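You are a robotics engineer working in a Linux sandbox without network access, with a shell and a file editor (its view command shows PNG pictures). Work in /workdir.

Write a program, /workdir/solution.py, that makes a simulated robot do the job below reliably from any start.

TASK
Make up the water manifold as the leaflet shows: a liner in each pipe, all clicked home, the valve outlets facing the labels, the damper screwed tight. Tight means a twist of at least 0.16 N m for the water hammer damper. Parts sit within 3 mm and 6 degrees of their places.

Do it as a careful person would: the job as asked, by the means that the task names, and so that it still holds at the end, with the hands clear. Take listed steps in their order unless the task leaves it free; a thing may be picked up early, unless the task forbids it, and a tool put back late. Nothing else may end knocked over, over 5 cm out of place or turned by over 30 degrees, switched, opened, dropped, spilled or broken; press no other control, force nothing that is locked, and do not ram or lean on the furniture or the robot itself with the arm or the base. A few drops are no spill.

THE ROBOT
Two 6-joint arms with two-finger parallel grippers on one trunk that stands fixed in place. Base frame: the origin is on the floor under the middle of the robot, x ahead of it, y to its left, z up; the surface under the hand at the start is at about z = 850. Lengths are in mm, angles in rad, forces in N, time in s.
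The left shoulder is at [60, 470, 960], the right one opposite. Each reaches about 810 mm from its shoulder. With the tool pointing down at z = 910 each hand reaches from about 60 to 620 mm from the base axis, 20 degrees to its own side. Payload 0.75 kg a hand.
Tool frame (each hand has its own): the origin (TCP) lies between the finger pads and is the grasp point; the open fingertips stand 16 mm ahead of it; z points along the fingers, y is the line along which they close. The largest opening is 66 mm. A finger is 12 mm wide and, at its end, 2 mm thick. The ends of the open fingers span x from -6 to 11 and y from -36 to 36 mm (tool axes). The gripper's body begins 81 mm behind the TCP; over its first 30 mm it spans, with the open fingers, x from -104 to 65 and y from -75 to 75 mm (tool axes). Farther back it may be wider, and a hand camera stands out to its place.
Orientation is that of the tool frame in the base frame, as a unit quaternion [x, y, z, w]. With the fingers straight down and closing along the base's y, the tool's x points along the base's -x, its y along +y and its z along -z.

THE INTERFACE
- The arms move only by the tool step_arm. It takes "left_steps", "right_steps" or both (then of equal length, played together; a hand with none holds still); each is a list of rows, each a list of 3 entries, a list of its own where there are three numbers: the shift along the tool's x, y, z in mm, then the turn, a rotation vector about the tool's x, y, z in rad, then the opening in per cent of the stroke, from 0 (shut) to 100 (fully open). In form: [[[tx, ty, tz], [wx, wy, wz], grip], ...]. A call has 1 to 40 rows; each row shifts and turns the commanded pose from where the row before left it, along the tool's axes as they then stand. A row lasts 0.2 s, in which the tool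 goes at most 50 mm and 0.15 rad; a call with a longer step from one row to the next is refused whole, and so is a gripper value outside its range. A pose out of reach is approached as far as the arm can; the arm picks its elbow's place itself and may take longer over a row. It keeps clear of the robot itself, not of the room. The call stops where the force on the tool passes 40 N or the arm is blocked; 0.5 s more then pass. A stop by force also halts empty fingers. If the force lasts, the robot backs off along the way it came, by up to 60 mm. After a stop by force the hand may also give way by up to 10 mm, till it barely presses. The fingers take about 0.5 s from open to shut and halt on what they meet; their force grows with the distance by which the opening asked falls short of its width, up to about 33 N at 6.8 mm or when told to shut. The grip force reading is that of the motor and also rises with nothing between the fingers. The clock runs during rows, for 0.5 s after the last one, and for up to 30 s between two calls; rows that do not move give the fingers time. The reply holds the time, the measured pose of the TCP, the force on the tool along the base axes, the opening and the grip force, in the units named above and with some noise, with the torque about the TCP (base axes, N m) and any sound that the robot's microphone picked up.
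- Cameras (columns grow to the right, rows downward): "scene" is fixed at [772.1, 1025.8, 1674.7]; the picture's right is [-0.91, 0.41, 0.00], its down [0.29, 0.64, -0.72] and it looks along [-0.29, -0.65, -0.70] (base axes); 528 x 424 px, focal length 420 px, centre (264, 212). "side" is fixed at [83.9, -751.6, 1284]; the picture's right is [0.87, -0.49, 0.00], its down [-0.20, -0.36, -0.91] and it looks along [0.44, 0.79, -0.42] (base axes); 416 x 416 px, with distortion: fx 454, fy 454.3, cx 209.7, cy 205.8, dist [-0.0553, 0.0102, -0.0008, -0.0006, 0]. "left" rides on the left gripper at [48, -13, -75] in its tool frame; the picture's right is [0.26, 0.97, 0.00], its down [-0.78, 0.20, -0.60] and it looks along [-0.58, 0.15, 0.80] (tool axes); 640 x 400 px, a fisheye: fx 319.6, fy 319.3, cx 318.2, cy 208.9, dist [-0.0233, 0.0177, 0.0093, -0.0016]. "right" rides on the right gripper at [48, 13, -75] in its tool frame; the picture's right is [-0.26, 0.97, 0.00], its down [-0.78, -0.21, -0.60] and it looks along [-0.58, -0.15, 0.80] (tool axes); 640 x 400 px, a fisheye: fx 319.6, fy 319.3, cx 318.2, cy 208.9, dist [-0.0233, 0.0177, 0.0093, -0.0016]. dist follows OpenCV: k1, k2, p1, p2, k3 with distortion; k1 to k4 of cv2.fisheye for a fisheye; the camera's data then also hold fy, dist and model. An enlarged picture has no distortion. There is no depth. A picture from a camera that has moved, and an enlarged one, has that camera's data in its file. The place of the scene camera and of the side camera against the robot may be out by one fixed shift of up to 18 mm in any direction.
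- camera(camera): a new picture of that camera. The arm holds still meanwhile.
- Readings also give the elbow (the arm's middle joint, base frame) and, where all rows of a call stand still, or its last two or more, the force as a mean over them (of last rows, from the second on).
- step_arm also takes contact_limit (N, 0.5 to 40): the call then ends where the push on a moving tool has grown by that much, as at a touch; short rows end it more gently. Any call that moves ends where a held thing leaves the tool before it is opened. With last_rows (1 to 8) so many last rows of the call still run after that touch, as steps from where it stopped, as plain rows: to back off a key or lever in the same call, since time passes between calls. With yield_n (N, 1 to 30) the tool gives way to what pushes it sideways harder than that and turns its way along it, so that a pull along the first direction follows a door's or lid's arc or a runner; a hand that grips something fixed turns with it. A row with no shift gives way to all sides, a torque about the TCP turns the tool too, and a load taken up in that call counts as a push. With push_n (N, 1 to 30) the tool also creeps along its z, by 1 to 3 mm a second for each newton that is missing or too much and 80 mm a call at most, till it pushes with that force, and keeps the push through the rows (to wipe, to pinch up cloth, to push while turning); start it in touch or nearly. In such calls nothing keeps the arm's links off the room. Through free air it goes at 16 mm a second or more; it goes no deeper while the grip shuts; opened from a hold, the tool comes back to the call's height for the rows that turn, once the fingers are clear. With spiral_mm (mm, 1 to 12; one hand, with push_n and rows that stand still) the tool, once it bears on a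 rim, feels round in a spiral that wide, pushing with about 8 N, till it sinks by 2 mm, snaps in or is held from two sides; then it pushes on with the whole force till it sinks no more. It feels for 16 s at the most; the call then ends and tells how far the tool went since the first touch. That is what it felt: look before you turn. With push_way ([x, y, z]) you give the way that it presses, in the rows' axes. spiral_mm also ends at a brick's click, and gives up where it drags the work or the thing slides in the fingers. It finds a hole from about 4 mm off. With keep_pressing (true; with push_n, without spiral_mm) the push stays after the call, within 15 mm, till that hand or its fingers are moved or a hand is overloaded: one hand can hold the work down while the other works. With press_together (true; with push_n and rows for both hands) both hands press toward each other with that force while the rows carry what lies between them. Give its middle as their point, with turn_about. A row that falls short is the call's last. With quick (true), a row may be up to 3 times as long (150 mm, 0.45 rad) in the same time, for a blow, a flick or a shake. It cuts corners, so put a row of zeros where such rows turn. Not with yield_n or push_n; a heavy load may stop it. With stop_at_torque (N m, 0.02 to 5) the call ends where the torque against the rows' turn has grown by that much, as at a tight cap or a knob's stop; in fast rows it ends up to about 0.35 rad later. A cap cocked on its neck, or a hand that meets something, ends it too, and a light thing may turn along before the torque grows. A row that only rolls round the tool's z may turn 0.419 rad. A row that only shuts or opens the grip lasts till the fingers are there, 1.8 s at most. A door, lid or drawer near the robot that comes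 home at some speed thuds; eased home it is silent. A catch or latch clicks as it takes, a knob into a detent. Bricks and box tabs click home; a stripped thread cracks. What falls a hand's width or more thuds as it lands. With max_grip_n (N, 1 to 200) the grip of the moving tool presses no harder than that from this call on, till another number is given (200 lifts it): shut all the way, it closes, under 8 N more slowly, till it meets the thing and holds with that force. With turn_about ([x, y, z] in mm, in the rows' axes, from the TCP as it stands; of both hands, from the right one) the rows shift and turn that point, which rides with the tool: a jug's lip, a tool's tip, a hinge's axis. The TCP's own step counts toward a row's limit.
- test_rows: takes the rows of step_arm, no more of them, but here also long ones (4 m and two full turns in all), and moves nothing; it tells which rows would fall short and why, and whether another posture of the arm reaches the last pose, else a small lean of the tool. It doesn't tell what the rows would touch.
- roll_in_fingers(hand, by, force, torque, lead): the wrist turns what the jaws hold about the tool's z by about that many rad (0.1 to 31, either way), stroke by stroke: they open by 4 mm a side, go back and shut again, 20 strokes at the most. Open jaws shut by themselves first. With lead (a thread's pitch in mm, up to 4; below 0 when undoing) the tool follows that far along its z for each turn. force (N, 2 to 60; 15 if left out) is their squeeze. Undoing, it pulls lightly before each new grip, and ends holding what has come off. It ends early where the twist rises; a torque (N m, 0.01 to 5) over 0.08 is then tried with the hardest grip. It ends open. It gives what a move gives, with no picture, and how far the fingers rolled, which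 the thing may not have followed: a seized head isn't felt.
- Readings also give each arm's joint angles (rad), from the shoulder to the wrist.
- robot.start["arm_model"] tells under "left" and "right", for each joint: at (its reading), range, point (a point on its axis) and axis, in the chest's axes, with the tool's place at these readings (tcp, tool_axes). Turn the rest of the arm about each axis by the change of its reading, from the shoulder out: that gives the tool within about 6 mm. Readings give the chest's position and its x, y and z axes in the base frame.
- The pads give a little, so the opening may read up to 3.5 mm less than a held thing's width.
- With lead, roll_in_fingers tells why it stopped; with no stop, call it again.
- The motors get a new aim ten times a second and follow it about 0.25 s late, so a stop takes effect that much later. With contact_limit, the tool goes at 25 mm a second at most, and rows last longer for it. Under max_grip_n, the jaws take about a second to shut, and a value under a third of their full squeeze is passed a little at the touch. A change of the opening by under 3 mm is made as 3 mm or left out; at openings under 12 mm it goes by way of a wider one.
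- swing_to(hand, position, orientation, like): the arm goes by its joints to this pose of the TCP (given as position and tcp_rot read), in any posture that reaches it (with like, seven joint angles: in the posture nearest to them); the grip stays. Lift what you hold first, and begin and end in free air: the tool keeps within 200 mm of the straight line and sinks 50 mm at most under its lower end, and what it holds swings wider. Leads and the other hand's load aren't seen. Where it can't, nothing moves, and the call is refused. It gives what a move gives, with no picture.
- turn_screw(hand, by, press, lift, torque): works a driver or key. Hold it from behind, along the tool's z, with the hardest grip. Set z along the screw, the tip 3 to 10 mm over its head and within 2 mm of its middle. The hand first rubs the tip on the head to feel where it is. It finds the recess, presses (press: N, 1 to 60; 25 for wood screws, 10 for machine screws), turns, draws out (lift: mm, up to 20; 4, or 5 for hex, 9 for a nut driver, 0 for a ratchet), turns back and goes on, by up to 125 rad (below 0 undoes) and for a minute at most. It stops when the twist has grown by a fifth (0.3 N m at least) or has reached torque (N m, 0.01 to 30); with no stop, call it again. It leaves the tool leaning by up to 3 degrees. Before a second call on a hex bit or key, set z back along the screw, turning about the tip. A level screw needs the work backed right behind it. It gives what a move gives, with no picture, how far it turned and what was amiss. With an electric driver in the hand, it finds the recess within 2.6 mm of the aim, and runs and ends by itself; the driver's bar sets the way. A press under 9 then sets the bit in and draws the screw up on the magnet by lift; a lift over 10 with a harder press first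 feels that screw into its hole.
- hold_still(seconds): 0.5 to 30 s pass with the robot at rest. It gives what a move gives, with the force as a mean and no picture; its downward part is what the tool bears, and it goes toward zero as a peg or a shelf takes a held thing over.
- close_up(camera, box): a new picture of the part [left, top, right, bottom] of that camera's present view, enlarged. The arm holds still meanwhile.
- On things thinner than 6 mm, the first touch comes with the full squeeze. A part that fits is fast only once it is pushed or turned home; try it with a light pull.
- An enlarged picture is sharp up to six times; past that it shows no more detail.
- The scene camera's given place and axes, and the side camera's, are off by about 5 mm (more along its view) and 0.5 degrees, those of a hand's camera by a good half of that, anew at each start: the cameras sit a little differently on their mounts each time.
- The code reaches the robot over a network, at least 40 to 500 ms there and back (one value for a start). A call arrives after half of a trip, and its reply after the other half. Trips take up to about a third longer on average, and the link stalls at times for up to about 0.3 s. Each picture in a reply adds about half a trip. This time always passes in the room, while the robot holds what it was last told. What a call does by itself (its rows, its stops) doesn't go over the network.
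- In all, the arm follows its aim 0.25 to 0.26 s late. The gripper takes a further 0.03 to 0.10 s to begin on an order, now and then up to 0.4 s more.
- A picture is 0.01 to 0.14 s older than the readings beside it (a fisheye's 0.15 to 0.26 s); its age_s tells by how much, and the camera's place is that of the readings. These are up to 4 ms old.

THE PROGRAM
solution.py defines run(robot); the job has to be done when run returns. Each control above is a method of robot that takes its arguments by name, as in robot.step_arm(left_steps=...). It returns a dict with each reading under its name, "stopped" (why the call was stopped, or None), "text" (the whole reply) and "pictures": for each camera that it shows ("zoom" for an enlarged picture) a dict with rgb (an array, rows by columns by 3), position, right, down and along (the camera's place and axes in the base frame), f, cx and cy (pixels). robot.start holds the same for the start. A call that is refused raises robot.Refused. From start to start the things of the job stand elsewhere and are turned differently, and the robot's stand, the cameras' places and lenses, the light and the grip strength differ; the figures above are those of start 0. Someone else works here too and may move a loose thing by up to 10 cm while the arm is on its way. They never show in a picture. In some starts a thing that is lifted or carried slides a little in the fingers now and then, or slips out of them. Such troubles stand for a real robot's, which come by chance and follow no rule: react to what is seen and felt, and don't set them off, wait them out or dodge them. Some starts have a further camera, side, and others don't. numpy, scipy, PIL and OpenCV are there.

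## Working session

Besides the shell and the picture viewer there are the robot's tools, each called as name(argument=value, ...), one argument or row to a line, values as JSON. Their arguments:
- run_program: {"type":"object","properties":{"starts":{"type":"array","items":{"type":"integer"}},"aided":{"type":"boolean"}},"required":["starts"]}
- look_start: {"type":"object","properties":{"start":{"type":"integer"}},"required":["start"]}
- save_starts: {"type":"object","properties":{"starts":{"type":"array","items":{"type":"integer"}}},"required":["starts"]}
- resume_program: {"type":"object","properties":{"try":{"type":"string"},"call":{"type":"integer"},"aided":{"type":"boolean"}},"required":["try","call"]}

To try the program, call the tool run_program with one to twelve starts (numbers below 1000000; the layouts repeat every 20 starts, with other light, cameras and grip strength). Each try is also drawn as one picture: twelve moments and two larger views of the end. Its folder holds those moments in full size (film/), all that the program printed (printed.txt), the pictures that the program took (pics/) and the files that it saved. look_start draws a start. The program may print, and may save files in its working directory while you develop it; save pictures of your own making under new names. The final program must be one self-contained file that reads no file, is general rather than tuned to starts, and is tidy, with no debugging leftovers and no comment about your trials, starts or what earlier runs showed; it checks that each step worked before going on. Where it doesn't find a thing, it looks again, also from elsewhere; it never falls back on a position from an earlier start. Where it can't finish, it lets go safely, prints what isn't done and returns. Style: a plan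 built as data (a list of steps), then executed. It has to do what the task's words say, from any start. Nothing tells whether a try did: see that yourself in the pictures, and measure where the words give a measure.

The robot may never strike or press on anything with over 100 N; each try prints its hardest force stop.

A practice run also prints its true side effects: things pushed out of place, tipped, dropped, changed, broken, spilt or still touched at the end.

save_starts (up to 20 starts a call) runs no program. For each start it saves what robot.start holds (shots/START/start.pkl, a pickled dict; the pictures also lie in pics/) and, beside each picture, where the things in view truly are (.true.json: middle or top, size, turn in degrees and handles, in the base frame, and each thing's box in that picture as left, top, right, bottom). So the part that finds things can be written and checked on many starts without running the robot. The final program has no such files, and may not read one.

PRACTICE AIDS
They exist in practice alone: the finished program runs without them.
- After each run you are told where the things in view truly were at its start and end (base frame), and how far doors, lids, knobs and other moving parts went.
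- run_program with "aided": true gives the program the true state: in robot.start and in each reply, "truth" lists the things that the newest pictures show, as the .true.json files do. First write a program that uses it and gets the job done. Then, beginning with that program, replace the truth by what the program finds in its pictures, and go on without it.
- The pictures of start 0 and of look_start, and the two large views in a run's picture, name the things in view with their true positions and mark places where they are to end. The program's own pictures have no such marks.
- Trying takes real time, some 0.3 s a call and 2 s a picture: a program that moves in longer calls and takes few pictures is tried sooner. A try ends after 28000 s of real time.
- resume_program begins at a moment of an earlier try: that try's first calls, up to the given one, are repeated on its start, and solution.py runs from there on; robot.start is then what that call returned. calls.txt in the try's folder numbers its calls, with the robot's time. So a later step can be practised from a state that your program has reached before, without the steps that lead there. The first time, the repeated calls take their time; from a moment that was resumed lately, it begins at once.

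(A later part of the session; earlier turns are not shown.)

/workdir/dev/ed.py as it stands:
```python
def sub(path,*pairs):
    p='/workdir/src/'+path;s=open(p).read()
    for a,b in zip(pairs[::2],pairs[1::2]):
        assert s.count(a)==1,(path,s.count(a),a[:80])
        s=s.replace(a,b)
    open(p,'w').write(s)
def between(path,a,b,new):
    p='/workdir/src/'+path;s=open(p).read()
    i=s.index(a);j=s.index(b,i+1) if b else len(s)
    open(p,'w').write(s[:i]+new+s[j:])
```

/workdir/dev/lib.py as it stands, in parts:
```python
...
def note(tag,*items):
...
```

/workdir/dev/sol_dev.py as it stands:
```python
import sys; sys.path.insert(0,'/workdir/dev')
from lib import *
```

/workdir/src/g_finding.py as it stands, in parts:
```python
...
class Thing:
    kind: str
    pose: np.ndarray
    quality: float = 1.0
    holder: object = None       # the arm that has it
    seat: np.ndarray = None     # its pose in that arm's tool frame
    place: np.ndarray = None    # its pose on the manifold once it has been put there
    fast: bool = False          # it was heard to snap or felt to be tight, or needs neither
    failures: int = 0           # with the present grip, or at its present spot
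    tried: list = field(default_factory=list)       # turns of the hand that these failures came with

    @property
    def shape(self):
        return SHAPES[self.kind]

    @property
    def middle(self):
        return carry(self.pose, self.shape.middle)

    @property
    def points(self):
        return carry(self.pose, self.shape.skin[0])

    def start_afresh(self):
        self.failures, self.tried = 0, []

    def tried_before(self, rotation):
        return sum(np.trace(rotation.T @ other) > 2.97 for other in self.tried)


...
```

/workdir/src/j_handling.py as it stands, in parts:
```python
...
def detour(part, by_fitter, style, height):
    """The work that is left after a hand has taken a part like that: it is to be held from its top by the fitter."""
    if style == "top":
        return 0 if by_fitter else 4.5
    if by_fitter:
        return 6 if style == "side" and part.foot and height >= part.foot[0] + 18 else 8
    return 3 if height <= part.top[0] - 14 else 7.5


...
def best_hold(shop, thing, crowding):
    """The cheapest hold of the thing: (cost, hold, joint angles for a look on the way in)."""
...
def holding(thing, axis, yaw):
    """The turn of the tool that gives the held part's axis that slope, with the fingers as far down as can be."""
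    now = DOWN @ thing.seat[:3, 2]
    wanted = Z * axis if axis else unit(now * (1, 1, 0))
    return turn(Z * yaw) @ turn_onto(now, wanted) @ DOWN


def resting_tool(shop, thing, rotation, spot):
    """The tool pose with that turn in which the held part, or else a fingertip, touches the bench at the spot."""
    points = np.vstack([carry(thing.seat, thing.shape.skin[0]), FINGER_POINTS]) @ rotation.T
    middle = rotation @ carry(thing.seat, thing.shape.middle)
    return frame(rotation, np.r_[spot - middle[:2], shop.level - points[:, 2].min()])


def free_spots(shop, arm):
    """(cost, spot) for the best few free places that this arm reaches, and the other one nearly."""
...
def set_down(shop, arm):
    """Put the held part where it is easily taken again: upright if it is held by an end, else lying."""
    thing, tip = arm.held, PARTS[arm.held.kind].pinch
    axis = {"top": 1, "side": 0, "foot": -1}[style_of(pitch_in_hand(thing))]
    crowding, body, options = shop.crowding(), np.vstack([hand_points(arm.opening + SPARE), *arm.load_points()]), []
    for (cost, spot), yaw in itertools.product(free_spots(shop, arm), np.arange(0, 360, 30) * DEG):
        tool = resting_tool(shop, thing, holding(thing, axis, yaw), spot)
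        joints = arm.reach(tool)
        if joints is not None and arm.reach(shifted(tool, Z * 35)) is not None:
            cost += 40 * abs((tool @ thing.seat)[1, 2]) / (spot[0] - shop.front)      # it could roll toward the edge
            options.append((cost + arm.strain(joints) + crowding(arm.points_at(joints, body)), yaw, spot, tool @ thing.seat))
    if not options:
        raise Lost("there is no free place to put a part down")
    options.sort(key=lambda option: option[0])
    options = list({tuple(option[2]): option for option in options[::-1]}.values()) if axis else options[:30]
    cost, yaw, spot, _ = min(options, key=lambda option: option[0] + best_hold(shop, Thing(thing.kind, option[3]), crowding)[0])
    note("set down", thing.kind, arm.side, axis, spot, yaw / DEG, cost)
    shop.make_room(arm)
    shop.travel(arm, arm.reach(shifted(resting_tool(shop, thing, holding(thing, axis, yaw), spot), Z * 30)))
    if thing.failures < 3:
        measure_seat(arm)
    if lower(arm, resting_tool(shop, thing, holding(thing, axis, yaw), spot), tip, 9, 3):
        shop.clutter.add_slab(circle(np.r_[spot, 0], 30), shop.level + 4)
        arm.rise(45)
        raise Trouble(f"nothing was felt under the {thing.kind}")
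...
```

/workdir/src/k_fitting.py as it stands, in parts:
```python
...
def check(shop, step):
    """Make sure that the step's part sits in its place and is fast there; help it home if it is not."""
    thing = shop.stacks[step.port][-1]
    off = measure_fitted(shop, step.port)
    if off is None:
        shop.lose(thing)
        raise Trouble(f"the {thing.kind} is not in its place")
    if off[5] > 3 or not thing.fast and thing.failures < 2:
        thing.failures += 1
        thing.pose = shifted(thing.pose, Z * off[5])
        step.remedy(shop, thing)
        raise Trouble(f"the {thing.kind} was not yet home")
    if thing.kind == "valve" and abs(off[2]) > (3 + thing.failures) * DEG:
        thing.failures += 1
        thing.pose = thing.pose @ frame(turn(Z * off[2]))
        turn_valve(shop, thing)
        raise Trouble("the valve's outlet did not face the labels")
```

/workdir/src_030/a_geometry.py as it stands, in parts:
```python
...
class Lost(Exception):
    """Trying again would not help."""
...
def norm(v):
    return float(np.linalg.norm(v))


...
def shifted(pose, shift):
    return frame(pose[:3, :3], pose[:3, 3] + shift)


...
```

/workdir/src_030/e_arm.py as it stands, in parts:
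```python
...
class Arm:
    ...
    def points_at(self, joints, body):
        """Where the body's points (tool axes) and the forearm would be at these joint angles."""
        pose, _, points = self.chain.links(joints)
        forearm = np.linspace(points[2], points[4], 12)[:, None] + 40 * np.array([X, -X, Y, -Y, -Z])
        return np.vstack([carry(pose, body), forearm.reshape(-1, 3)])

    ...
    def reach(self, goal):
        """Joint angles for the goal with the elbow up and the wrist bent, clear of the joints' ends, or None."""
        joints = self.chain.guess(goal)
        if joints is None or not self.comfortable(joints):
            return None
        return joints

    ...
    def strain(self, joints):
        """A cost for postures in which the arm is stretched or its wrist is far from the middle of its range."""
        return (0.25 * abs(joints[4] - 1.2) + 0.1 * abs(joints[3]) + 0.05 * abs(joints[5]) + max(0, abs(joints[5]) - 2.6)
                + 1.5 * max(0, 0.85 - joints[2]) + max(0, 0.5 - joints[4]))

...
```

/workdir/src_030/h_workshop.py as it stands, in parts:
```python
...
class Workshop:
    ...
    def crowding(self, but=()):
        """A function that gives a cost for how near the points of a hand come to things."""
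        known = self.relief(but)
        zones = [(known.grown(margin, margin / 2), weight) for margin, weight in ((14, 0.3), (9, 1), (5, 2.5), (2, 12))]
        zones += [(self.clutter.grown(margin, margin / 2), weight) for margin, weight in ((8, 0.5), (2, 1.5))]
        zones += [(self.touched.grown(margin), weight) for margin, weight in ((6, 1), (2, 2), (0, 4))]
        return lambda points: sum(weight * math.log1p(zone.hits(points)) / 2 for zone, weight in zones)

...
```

```bash
cd /workdir; grep -v " lower \| tile " runs/032_start32/notes.txt | cut -c1-160 | head -90
```

```text
1 STEP liner on the spare port 1172.50 cp 8 call 728
4 confirm liner [356.77 238.49 882.54] [np.float64(0.3734975268615987)] []
6 confirm liner [356.77 238.49 882.54] [np.float64(0.3734975268615987)] []
8 confirm liner [328.57 222.61 878.42] [np.float64(0.36645889731837267)] []
10 confirm liner [328.57 222.61 878.42] [np.float64(0.36645889731837267), np.float64(0.3025395184061911)] []
14 confirm liner [407.63 198.08 872.95] [np.float64(0.6148464992141442), np.float64(0.3939245473090275)] [array([407.05, 197.89, 875.32])]
17 confirm liner [321.49  85.43 874.35] [np.float64(0.36212857366790274), np.float64(0.36659400243134405), np.float64(0.2973087739745894), np.float64(0.30724932
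19 confirm liner [321.49  85.43 874.35] [np.float64(0.36212857366790274), np.float64(0.36659400243134405), np.float64(0.2973087739745894), np.float64(0.30724932
21 confirm liner [314.05  46.   876.36] [np.float64(0.35546319375905083), np.float64(0.40752071065369655), np.float64(0.308304392666579)] [array([312.16,  44.89
24 confirm liner [316.66 105.15 874.18] [np.float64(0.34767332007601626), np.float64(0.3417102546269836), np.float64(0.3039484708565552), np.float64(0.281751951
26 confirm liner [316.66 105.15 874.18] [np.float64(0.34767332007601626), np.float64(0.3417102546269836), np.float64(0.3039484708565552), np.float64(0.281751951
33 confirm liner [312.59  20.79 874.62] [np.float64(0.3834717887444795)] []
35 confirm liner [312.59  20.79 874.62] [np.float64(0.3834717887444795)] []
37 confirm liner [336.63  59.45 882.87] [np.float64(0.3417821999920886), np.float64(0.3047853000243935), np.float64(0.32230124072051375), np.float64(0.284661944
39 confirm liner [336.63  59.45 882.87] [np.float64(0.3417821999920886), np.float64(0.3047853000243935), np.float64(0.32230124072051375), np.float64(0.284661944
42 confirm liner [307.76  20.13 872.55] [np.float64(0.5000370231053302), np.float64(0.3162129513626015), np.float64(0.3389707237198155), np.float64(0.2913495762
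44 confirm liner [307.76  20.13 872.55] [np.float64(0.5000370231053302), np.float64(0.3162129513626015), np.float64(0.3389707237198155), np.float64(0.2913495762
61 confirm liner [ 551.3  -525.98  856.96] [np.float64(0.36610055373613315)] []
63 confirm liner [ 551.3  -525.98  856.96] [np.float64(0.36610055373613315)] []
67 confirm liner [ 551.54 -561.17  856.98] [np.float64(0.4151328517447657), np.float64(0.35668836589435166), np.float64(0.2983832630233838)] [array([ 549.85, -5
68 hold liner [407.05 197.89 875.32] left side 0 8 -24 17 19.00 41.99
69 inspect view fit 0.97/100 liner [ 0.11 -1.08 -0.    0.67  0.09  1.08] [0.97, 0.87] 2
70 touch [-0.24 -4.69 41.74] [-8.6, 5.5, -2.7] [-0.16, -0.07, 0.04]
71 touch [ 0.38 -6.88 29.63] [-9.7, 6.4, -2.5] [0.03, -0.19, 0.01]
72 inspect view fit 0.93/100 liner [ 0.1  -0.51 -0.02  0.08 -0.2  -0.51] [0.93, 0.74] 2
73 take liner 9.20 33.30 [3.3, -2.8, 0.5]
74 seat view fit 0.91/38 liner [ -19.74 -101.74   18.66   17.07    0.87   18.49] [-0.94 -1.58  1.76] [-0.97  0.   -0.23]
75 meeting foot 0 0
76 set down liner left 0 [290 130] 180.00 6.43
77 seat view fit 0.90/37 liner [ -21.3  -101.67   16.69   16.14   -0.71   20.25] [-1.57  0.02 -0.02] [-0.97  0.   -0.23]
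89 hold liner [291.5  128.61 857.29] left side 0 8 0 17 30.00 8.25
90 inspect view fit 0.90/100 liner [-1.77 -4.04  0.03  1.5  -0.39 -0.25] [0.9, 0.83] 2
91 inspect view fit 0.95/101 liner [-0.1  -0.75 -0.    0.24 -0.11 -0.2 ] [0.95, 0.77] 2
92 take liner 9.40 33.20 [-1.9, 3.2, -0.2]
93 seat view fit 0.94/41 liner [ -21.63 -101.06   17.55   17.83   -0.52   14.97] [-0.38  0.26 -0.25] [-0.98  0.   -0.21]
94 meeting foot 0 0
95 set down liner left 0 [290 130] 180.00 6.45
96 seat view fit 0.94/39 liner [ -21.71 -100.27   17.36   17.45   -0.26   14.72] [-0.04  0.05  0.92] [-0.98  0.   -0.21]
106 hold liner [290.64 129.47 857.2 ] left side 0 0 0 17 30.00 7.96
107 inspect view fit 0.94/102 liner [-1.5  -3.36 -0.    1.5  -0.51  0.36] [0.94, 0.66] 2
108 inspect view fit 0.96/102 liner [ 0.08  0.02  0.   -0.18 -0.17 -0.01] [0.96, 0.67] 2
109 take liner 9.20 33.10 [1.2, -3.4, -0.7]
110 seat view fit 0.96/39 liner [-20.01 -92.22  18.49  18.23  -1.21  11.27] [ 0.21  0.85 -0.14] [-1.    0.01 -0.05]
111 meeting foot 0 0
112 set down liner left 0 [290 130] 180.00 6.43
113 seat view fit 0.98/41 liner [-20.02 -91.46  18.4   18.44  -0.35  11.13] [ 0.18  0.09 -0.21] [-1.    0.01 -0.04]
122 hold liner [289.81 130.46 857.27] left side 0 0 0 17 30.00 7.95
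123 inspect view fit 0.94/102 liner [ 0.21 -4.62 -0.01  0.77 -2.05  0.31] [0.94, 0.73] 2
124 inspect view fit 0.97/102 liner [ 0.04  0.12  0.01 -0.35  0.3   0.14] [0.97, 0.67] 2
125 take liner 9.20 33.20 [1.0, -1.9, 7.7]
126 seat view fit 0.91/40 liner [-20.19 -92.21  18.93  17.84  -0.33  11.43] [ 0.1  -0.22 -0.08] [-1.    0.02 -0.01]
127 meeting foot 0 0
128 set down liner left 0 [290 -30] 270.00 7.45
129 seat view fit 0.88/45 liner [-20.34 -88.94  18.43  17.94  -0.55  11.35] [-1.19  0.9  10.17] [-1.    0.    0.01]
150 hold liner [290.28 -30.63 857.26] right side 180 -8 0 12 30.00 6.40
151 inspect view fit 0.80/151 liner [ -1.47  -5.32 -24.9    2.8   -3.32  -1.98] [0.65, 0.62, 0.19] 22
152 inspect view fit 0.81/150 liner [ 0.36 -0.04 -0.02 -0.45 -0.11  0.02] [0.81, 0.65] 2
153 take liner 9.20 32.80 [-3.4, -4.6, 3.0]
154 seat view fit 0.93/104 liner [-140.93    0.23 -111.39   -9.91   -1.41   16.3 ] [-0.14  1.82 -0.01] [ 0.97  0.   -0.23]
155 TROUBLE liner on the spare port Trouble('the liner could not be taken by its top') 
156 meeting top 0 0
157 set down liner right 0 [ 370 -100] 0.00 2.91
158 seat view fit 0.95/105 liner [-140.91    0.37 -111.59  -10.05    0.41   16.29] [1.18 0.06 1.3 ] [ 0.97  0.   -0.23]
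169 hold liner [370.07 -98.86 857.26] right side 180 0 0 5 30.00 3.06
170 inspect view fit 0.67/150 liner [ 0.17 -5.23  0.01  2.75 -0.34  0.6 ] [0.67, 0.51, 0.26] 22
171 inspect view fit 0.88/148 liner [-0.1  -0.75  0.    1.71  0.45 -0.21] [0.88, 0.69] 2
172 take liner 9.20 33.30 [-0.5, -0.2, 3.8]
173 seat view fit 0.93/112 liner [-133.21   -0.6  -120.66   -5.29    0.03   14.02] [ 0.52  0.38 -0.29] [ 1.    0.   -0.09]
174 meeting top 2 232 [[  -0.28    0.77   -0.58]  [ 332.49  -78.06 1021.85]]
175 seat view fit 0.98/112 liner [-133.09   -0.35 -121.06   -4.77    0.42   13.73] [ 0.44 -0.65  1.1 ] [ 1.    0.   -0.09]
176 taker view fit 0.89/131 liner [ 0.12  1.83 -0.   -0.89 -0.26  4.26]
177 taker view fit 0.91/138 liner [ 0.22  0.05  0.   -0.96  0.   -0.14]
178 take liner 12.80 33.00 [1.6, -3.4, 2.3]
179 seat view fit 0.96/104 liner [-179.89    0.61   -0.02    2.71   -1.23   35.95] [-0.33  0.47  1.  ] [-0. -0. -1.]
180 yaw 285.00 0.46 0.24 [ -6.03  -0.08 -24.99]
181 seat view fit 0.97/104 liner [179.84  -0.61  -0.1    2.37  -0.77  36.95] [ 0.28 -0.14  0.15] [-0.01 -0.   -1.  ]
182 target view fit 0.91/69  [-0.01 -0.01  0.    0.42 -0.19 -0.42]
194 base view fit 0.92/193 [-0.09  0.14 -0.08 -0.37  0.09  0.45]
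195 fitted view fit 0.97/81  liner [ 0.23  1.55 -0.    0.39  0.15  0.3 ] [0.97, 0.97, 0.36, 0.27] True
196 lined view fit 0.91/92  fit 0.52/60
```

```bash
cd /workdir; grep -B1 "meeting foot" runs/02[6-9]_*/notes.txt runs/030_*/notes.txt | cut -c1-175 | grep -v "^--" | tail -40; echo; grep "set down" runs/029_*/notes.txt runs/030_*/notes.txt | cut -c1-120
```

```text
runs/029_start3/notes.txt-224 seat view fit 0.97/107 pipe stub [120.37  12.11 121.45 -41.57  -0.69  12.57] [-0.26  0.05  0.33] [1.   0.01 0.01]
runs/029_start3/notes.txt:225 meeting foot 4 787 [[  -0.29   -0.83   -0.48]  [ 328.81   74.69 1030.42]]
runs/029_start7/notes.txt-236 seat view fit 0.91/122 pipe stub [  0.5  -90.76   0.03  42.85  -1.68  10.45] [ 2.62  3.81 -1.21] [-1.   -0.02 -0.01]
runs/029_start7/notes.txt:237 meeting foot 4 446 [[   0.86   -0.44   -0.25]  [ 322.93   68.62 1023.56]]
runs/029_start7/notes.txt-345 seat view fit 0.91/117 liner [-132.85   -0.91 -121.37  -16.05    1.39   10.87] [-0.76 -0.45 -0.32] [ 1.   0.  -0.1]
runs/029_start7/notes.txt:346 meeting foot 0 0
runs/030_start17/notes.txt-254 seat view fit 0.94/123 pipe stub [116.91   0.15 136.76 -39.47   0.06   3.  ] [-0.17  1.75 -1.17] [ 0.99 -0.01  0.16]
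runs/030_start17/notes.txt:255 meeting foot 4 589 [[   0.24   -0.79   -0.56]  [ 323.53   67.91 1029.69]]
runs/030_start17/notes.txt-481 seat view fit 0.89/156 valve [-71.29  67.76 -71.39  -9.73   1.26   7.46] [ 0.02 -0.88 -0.5 ] [ 1.    0.02 -0.  ]
runs/030_start17/notes.txt:482 meeting foot 0 0
runs/030_start19/notes.txt-239 seat view fit 0.96/105 pipe stub [-126.77   -0.25 -127.49  -41.23   -0.46    9.15] [ 0.2   0.63 -0.03] [ 1.   -0.01  0.01]
runs/030_start19/notes.txt:240 meeting foot 4 704 [[   0.94   -0.34   -0.01]  [ 318.28   65.28 1024.79]]
runs/030_start19/notes.txt-452 seat view fit 0.91/78 valve [-106.32  -71.43   67.75   11.32    0.84   13.75] [-1.44 -0.87 -2.16] [-0.91 -0.03 -0.41]
runs/030_start19/notes.txt:453 meeting foot 0 0
runs/030_start23/notes.txt-329 seat view fit 0.98/75 pipe stub [  9.76 -88.6   -9.61   9.02  -1.88  10.72] [-0.12  1.29  0.  ] [-1.    0.    0.02]
runs/030_start23/notes.txt:330 meeting foot 0 0
runs/030_start24/notes.txt-260 seat view fit 0.95/122 pipe stub [  0.19 -80.49  -0.02  41.8   -0.62   3.14] [0.77 0.29 0.02] [-0.99 -0.    0.16]
runs/030_start24/notes.txt:261 meeting foot 4 562 [[  -0.     -0.77   -0.63]  [ 329.54   70.44 1029.33]]
runs/030_start30/notes.txt-230 seat view fit 0.96/116 pipe stub [127.02  -0.34 127.04 -41.29  -0.05   9.06] [-0.07 -0.11 -0.43] [ 1.   -0.02  0.01]
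runs/030_start30/notes.txt:231 meeting foot 4 618 [[   0.94   -0.34   -0.01]  [ 319.02   65.87 1024.89]]
runs/030_start31/notes.txt-51 seat view fit 0.76/164 damper [-95.19  48.14 -95.59 -35.05  -0.27   7.32] [-0.31 -0.66  0.31] [ 1.    0.   -0.01]
runs/030_start31/notes.txt:52 meeting foot 0 0
runs/030_start31/notes.txt-269 seat view fit 0.95/155 pipe stub [-126.58    0.5  -127.84  -15.33   -1.56    8.72] [-0.08  2.01  0.13] [ 1.   -0.01  0.01]
runs/030_start31/notes.txt:270 meeting foot 0 0
runs/030_start31/notes.txt-396 seat view fit 0.88/45 liner [ -0.03 -70.28  -0.15  16.56  -0.98   6.67] [-1.11  0.25  0.94] [-0.93  0.    0.36]
runs/030_start31/notes.txt:397 meeting foot 0 0
runs/030_start31/notes.txt-496 seat view fit 0.87/167 valve [-71.84  67.57 -71.85  -5.05  -0.41   7.44] [ 0.14 -0.71  0.58] [ 1.    0.01 -0.01]
runs/030_start31/notes.txt:497 meeting foot 0 0
runs/030_start31/notes.txt-547 seat view fit 0.88/161 valve [-44.7   64.49 -58.57  -9.32   0.47   6.95] [-0.3   0.55  0.8 ] [ 0.96 -0.02  0.26]
runs/030_start31/notes.txt:548 meeting foot 0 0
runs/030_start32/notes.txt-257 seat view fit 0.94/103 pipe stub [-126.27   -0.07 -127.82  -40.71   -1.63    8.34] [-0.73  2.61 -0.63] [ 1.   -0.01  0.01]
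runs/030_start32/notes.txt:258 meeting foot 4 615 [[  -0.29   -0.81   -0.51]  [ 329.02   68.91 1078.4 ]]
runs/030_start34/notes.txt-543 seat view fit 0.90/38 liner [  -0.3  -104.38    0.37   17.96    0.53   16.24] [-1.37  0.38  2.1 ] [-0.97 -0.   -0.25]
runs/030_start34/notes.txt:544 meeting foot 0 0
runs/030_start37/notes.txt-276 seat view fit 0.89/138 pipe stub [-116.25   -0.24 -137.17  -40.58   -1.19    2.13] [-0.6   2.85 -0.63] [ 0.99 -0.02  0.16]
runs/030_start37/notes.txt:277 meeting foot 4 617 [[   0.81   -0.57   -0.14]  [ 317.66   67.9  1024.78]]
runs/030_start39/notes.txt-249 seat view fit 0.94/121 pipe stub [-127.13   -0.1  -127.09  -41.07   -0.11    8.66] [-0.44  1.45 -0.92] [ 1.   -0.    0.01]
runs/030_start39/notes.txt:250 meeting foot 4 727 [[   0.94   -0.34   -0.01]  [ 319.14   64.03 1023.74]]
runs/030_start39/notes.txt-443 seat view fit 0.91/97 valve [-99.09 -67.4   74.39  12.75  -0.78  14.87] [-0.15  0.02 -0.09] [-0.96 -0.03 -0.27]
runs/030_start39/notes.txt:444 meeting foot 0 0

runs/029_start10/notes.txt:566 set down blue wheel right 1 [250 -40] 180.00 1.85
runs/029_start10/notes.txt:627 set down yellow wheel right 1 [250 -40] 180.00 1.85
runs/029_start10/notes.txt:673 set down green wheel right 1 [250 -40] 210.00 1.88
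runs/029_start11/notes.txt:53 set down damper right 0 [ 260 -120] 180.00 2.86
runs/029_start11/notes.txt:256 set down pipe stub left 0 [250  20] 240.00 3.10
runs/029_start11/notes.txt:369 set down liner left 0 [250  20] 0.00 2.13
runs/029_start11/notes.txt:484 set down valve left 0 [250  20] 210.00 3.43
runs/029_start11/notes.txt:543 set down valve left 0 [250 -40] 330.00 3.73
runs/029_start11/notes.txt:595 set down blue wheel right 1 [250 -10] 210.00 2.30
runs/029_start11/notes.txt:644 set down yellow wheel right 1 [250 -10] 180.00 2.45
runs/029_start11/notes.txt:686 set down green wheel right 1 [250  20] 180.00 2.09
runs/029_start13/notes.txt:53 set down damper right 0 [ 260 -110] 0.00 2.88
runs/029_start13/notes.txt:550 set down blue wheel right 1 [250 -10] 180.00 2.07
runs/029_start13/notes.txt:606 set down yellow wheel right 1 [250  20] 180.00 2.09
runs/029_start13/notes.txt:655 set down green wheel right 1 [250  20] 180.00 2.09
runs/029_start14/notes.txt:526 set down blue wheel right 1 [280  40] 60.00 1.52
runs/029_start14/notes.txt:572 set down yellow wheel right 1 [280  40] 60.00 1.52
runs/029_start14/notes.txt:624 set down green wheel right 1 [280  40] 60.00 1.52
runs/029_start15/notes.txt:566 set down yellow wheel right 1 [320 -10] 60.00 0.89
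runs/029_start18/notes.txt:53 set down damper right 0 [250  50] 60.00 3.68
runs/029_start18/notes.txt:559 set down yellow wheel right 1 [250 -70] 210.00 2.27
runs/029_start18/notes.txt:604 set down green wheel right 1 [250 -70] 210.00 2.27
runs/029_start19/notes.txt:331 set down liner left 0 [300   0] 180.00 2.18
runs/029_start7/notes.txt:347 set down liner left 0 [240 -60] 0.00 2.77
runs/029_start7/notes.txt:418 set down liner right 0 [270 -90] 180.00 2.14
runs/029_start7/notes.txt:531 set down valve right 1 [250 -40] 150.00 1.98
runs/029_start7/notes.txt:715 set down green wheel right 1 [250 -40] 180.00 1.91
runs/030_start17/notes.txt:483 set down valve left 0 [290 -70] 180.00 4.53
runs/030_start17/notes.txt:571 set down blue wheel right 1 [ 330 -100] 30.00 2.44
runs/030_start17/notes.txt:626 set down yellow wheel right 1 [ 330 -100] 30.00 2.43
runs/030_start17/notes.txt:681 set down green wheel right 1 [300 -90] 30.00 3.13
runs/030_start19/notes.txt:454 set down valve left 0 [290 -10] 0.00 4.69
runs/030_start23/notes.txt:331 set down pipe stub left 0 [350  40] 0.00 2.42
runs/030_start23/notes.txt:756 set down green wheel right 1 [360 -10] 60.00 1.67
runs/030_start24/notes.txt:475 set down valve right 1 [360   0] 90.00 2.06
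runs/030_start24/notes.txt:642 set down green wheel right 1 [370 -20] 30.00 1.75
runs/030_start30/notes.txt:528 set down blue wheel right 1 [270 -80] 90.00 2.01
runs/030_start30/notes.txt:584 set down yellow wheel right 1 [250 -40] 210.00 2.10
runs/030_start30/notes.txt:633 set down green wheel right 1 [250 -40] 180.00 2.07
runs/030_start31/notes.txt:53 set down damper right 0 [430 -60] 300.00 3.62
runs/030_start31/notes.txt:68 set down damper left 0 [250  30] 60.00 4.24
runs/030_start31/notes.txt:271 set down pipe stub left 0 [250  30] 240.00 2.98
runs/030_start31/notes.txt:398 set down liner left 0 [250  30] 0.00 2.13
runs/030_start31/notes.txt:498 set down valve left 0 [250  30] 210.00 3.43
runs/030_start31/notes.txt:549 set down valve left 0 [250   0] 150.00 3.63
runs/030_start31/notes.txt:600 set down blue wheel right 1 [250   0] 180.00 2.45
runs/030_start31/notes.txt:647 set down yellow wheel right 1 [250   0] 150.00 2.39
runs/030_start31/notes.txt:689 set down green wheel right 1 [250   0] 180.00 2.42
runs/030_start34/notes.txt:545 set down liner left 0 [270 -50] 180.00 1.77
runs/030_start34/notes.txt:737 set down blue wheel right 1 [270  50] 90.00 1.58
runs/030_start34/notes.txt:790 set down yellow wheel right 1 [270  50] 90.00 1.58
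runs/030_start34/notes.txt:835 set down green wheel right 1 [270  50] 90.00 1.58
runs/030_start37/notes.txt:589 set down blue wheel right 1 [300 -50] 270.00 2.96
runs/030_start37/notes.txt:634 set down yellow wheel right 1 [310 -80] 330.00 2.95
runs/030_start37/notes.txt:679 set down green wheel right 1 [300 -50] 270.00 2.92
runs/030_start39/notes.txt:445 set down valve left 0 [300   0] 0.00 2.13
runs/030_start39/notes.txt:706 set down green wheel right 1 [300   0] 60.00 2.00
```

```bash
cd /workdir; cat > /tmp/e2.py <<'EOF'
import sys; sys.path.insert(0,'/workdir/dev')
from ed import *
sub('j_handling.py','height >= part.foot[0] + 18 else 8','height >= part.foot[0] + 20 else 8')
between('j_handling.py','''    for (cost, spot), yaw in itertools.product(free_spots(shop, arm)''','''    note("set down"''','''    for cost, spot in free_spots(shop, arm):
        cost, turns = cost + 2 * sum(norm(spot - earlier) < 30 for earlier in thing.put_down_at), []
        for yaw in np.arange(0, 360, 30) * DEG:
            tool = resting_tool(shop, thing, holding(thing, axis, yaw), spot)
            joints = arm.reach(tool)
            if joints is not None and arm.reach(shifted(tool, Z * 35)) is not None:
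                rolling = 40 * abs((tool @ thing.seat)[1, 2]) / (spot[0] - shop.front)      # it could roll toward the edge
                turns.append((cost + rolling + arm.strain(joints) + crowding(arm.points_at(joints, body)), yaw, spot, tool @ thing.seat))
        options += sorted(turns, key=lambda option: option[0])[:1 if axis else 3]
    if not options:
        raise Lost("there is no free place to put a part down")
    cost, yaw, spot, _ = min(options, key=lambda option: option[0] + best_hold(shop, Thing(thing.kind, option[3]), crowding)[0])
    thing.put_down_at.append(spot)
''')
sub('g_finding.py','''that these failures came with
''','''that these failures came with
    put_down_at: list = field(default_factory=list)
''')
sub('k_fitting.py','''    if thing.kind == "valve" and abs(off[2]) > (3 + thing.failures) * DEG:''','''    if thing.kind == "valve" and abs(off[2]) > min(3 + thing.failures, 5.5) * DEG:''')
EOF
python3 /tmp/e2.py; cp dev/sol_dev.py solution.py; python3 -c "import solution"
```

```text
(no output)
```

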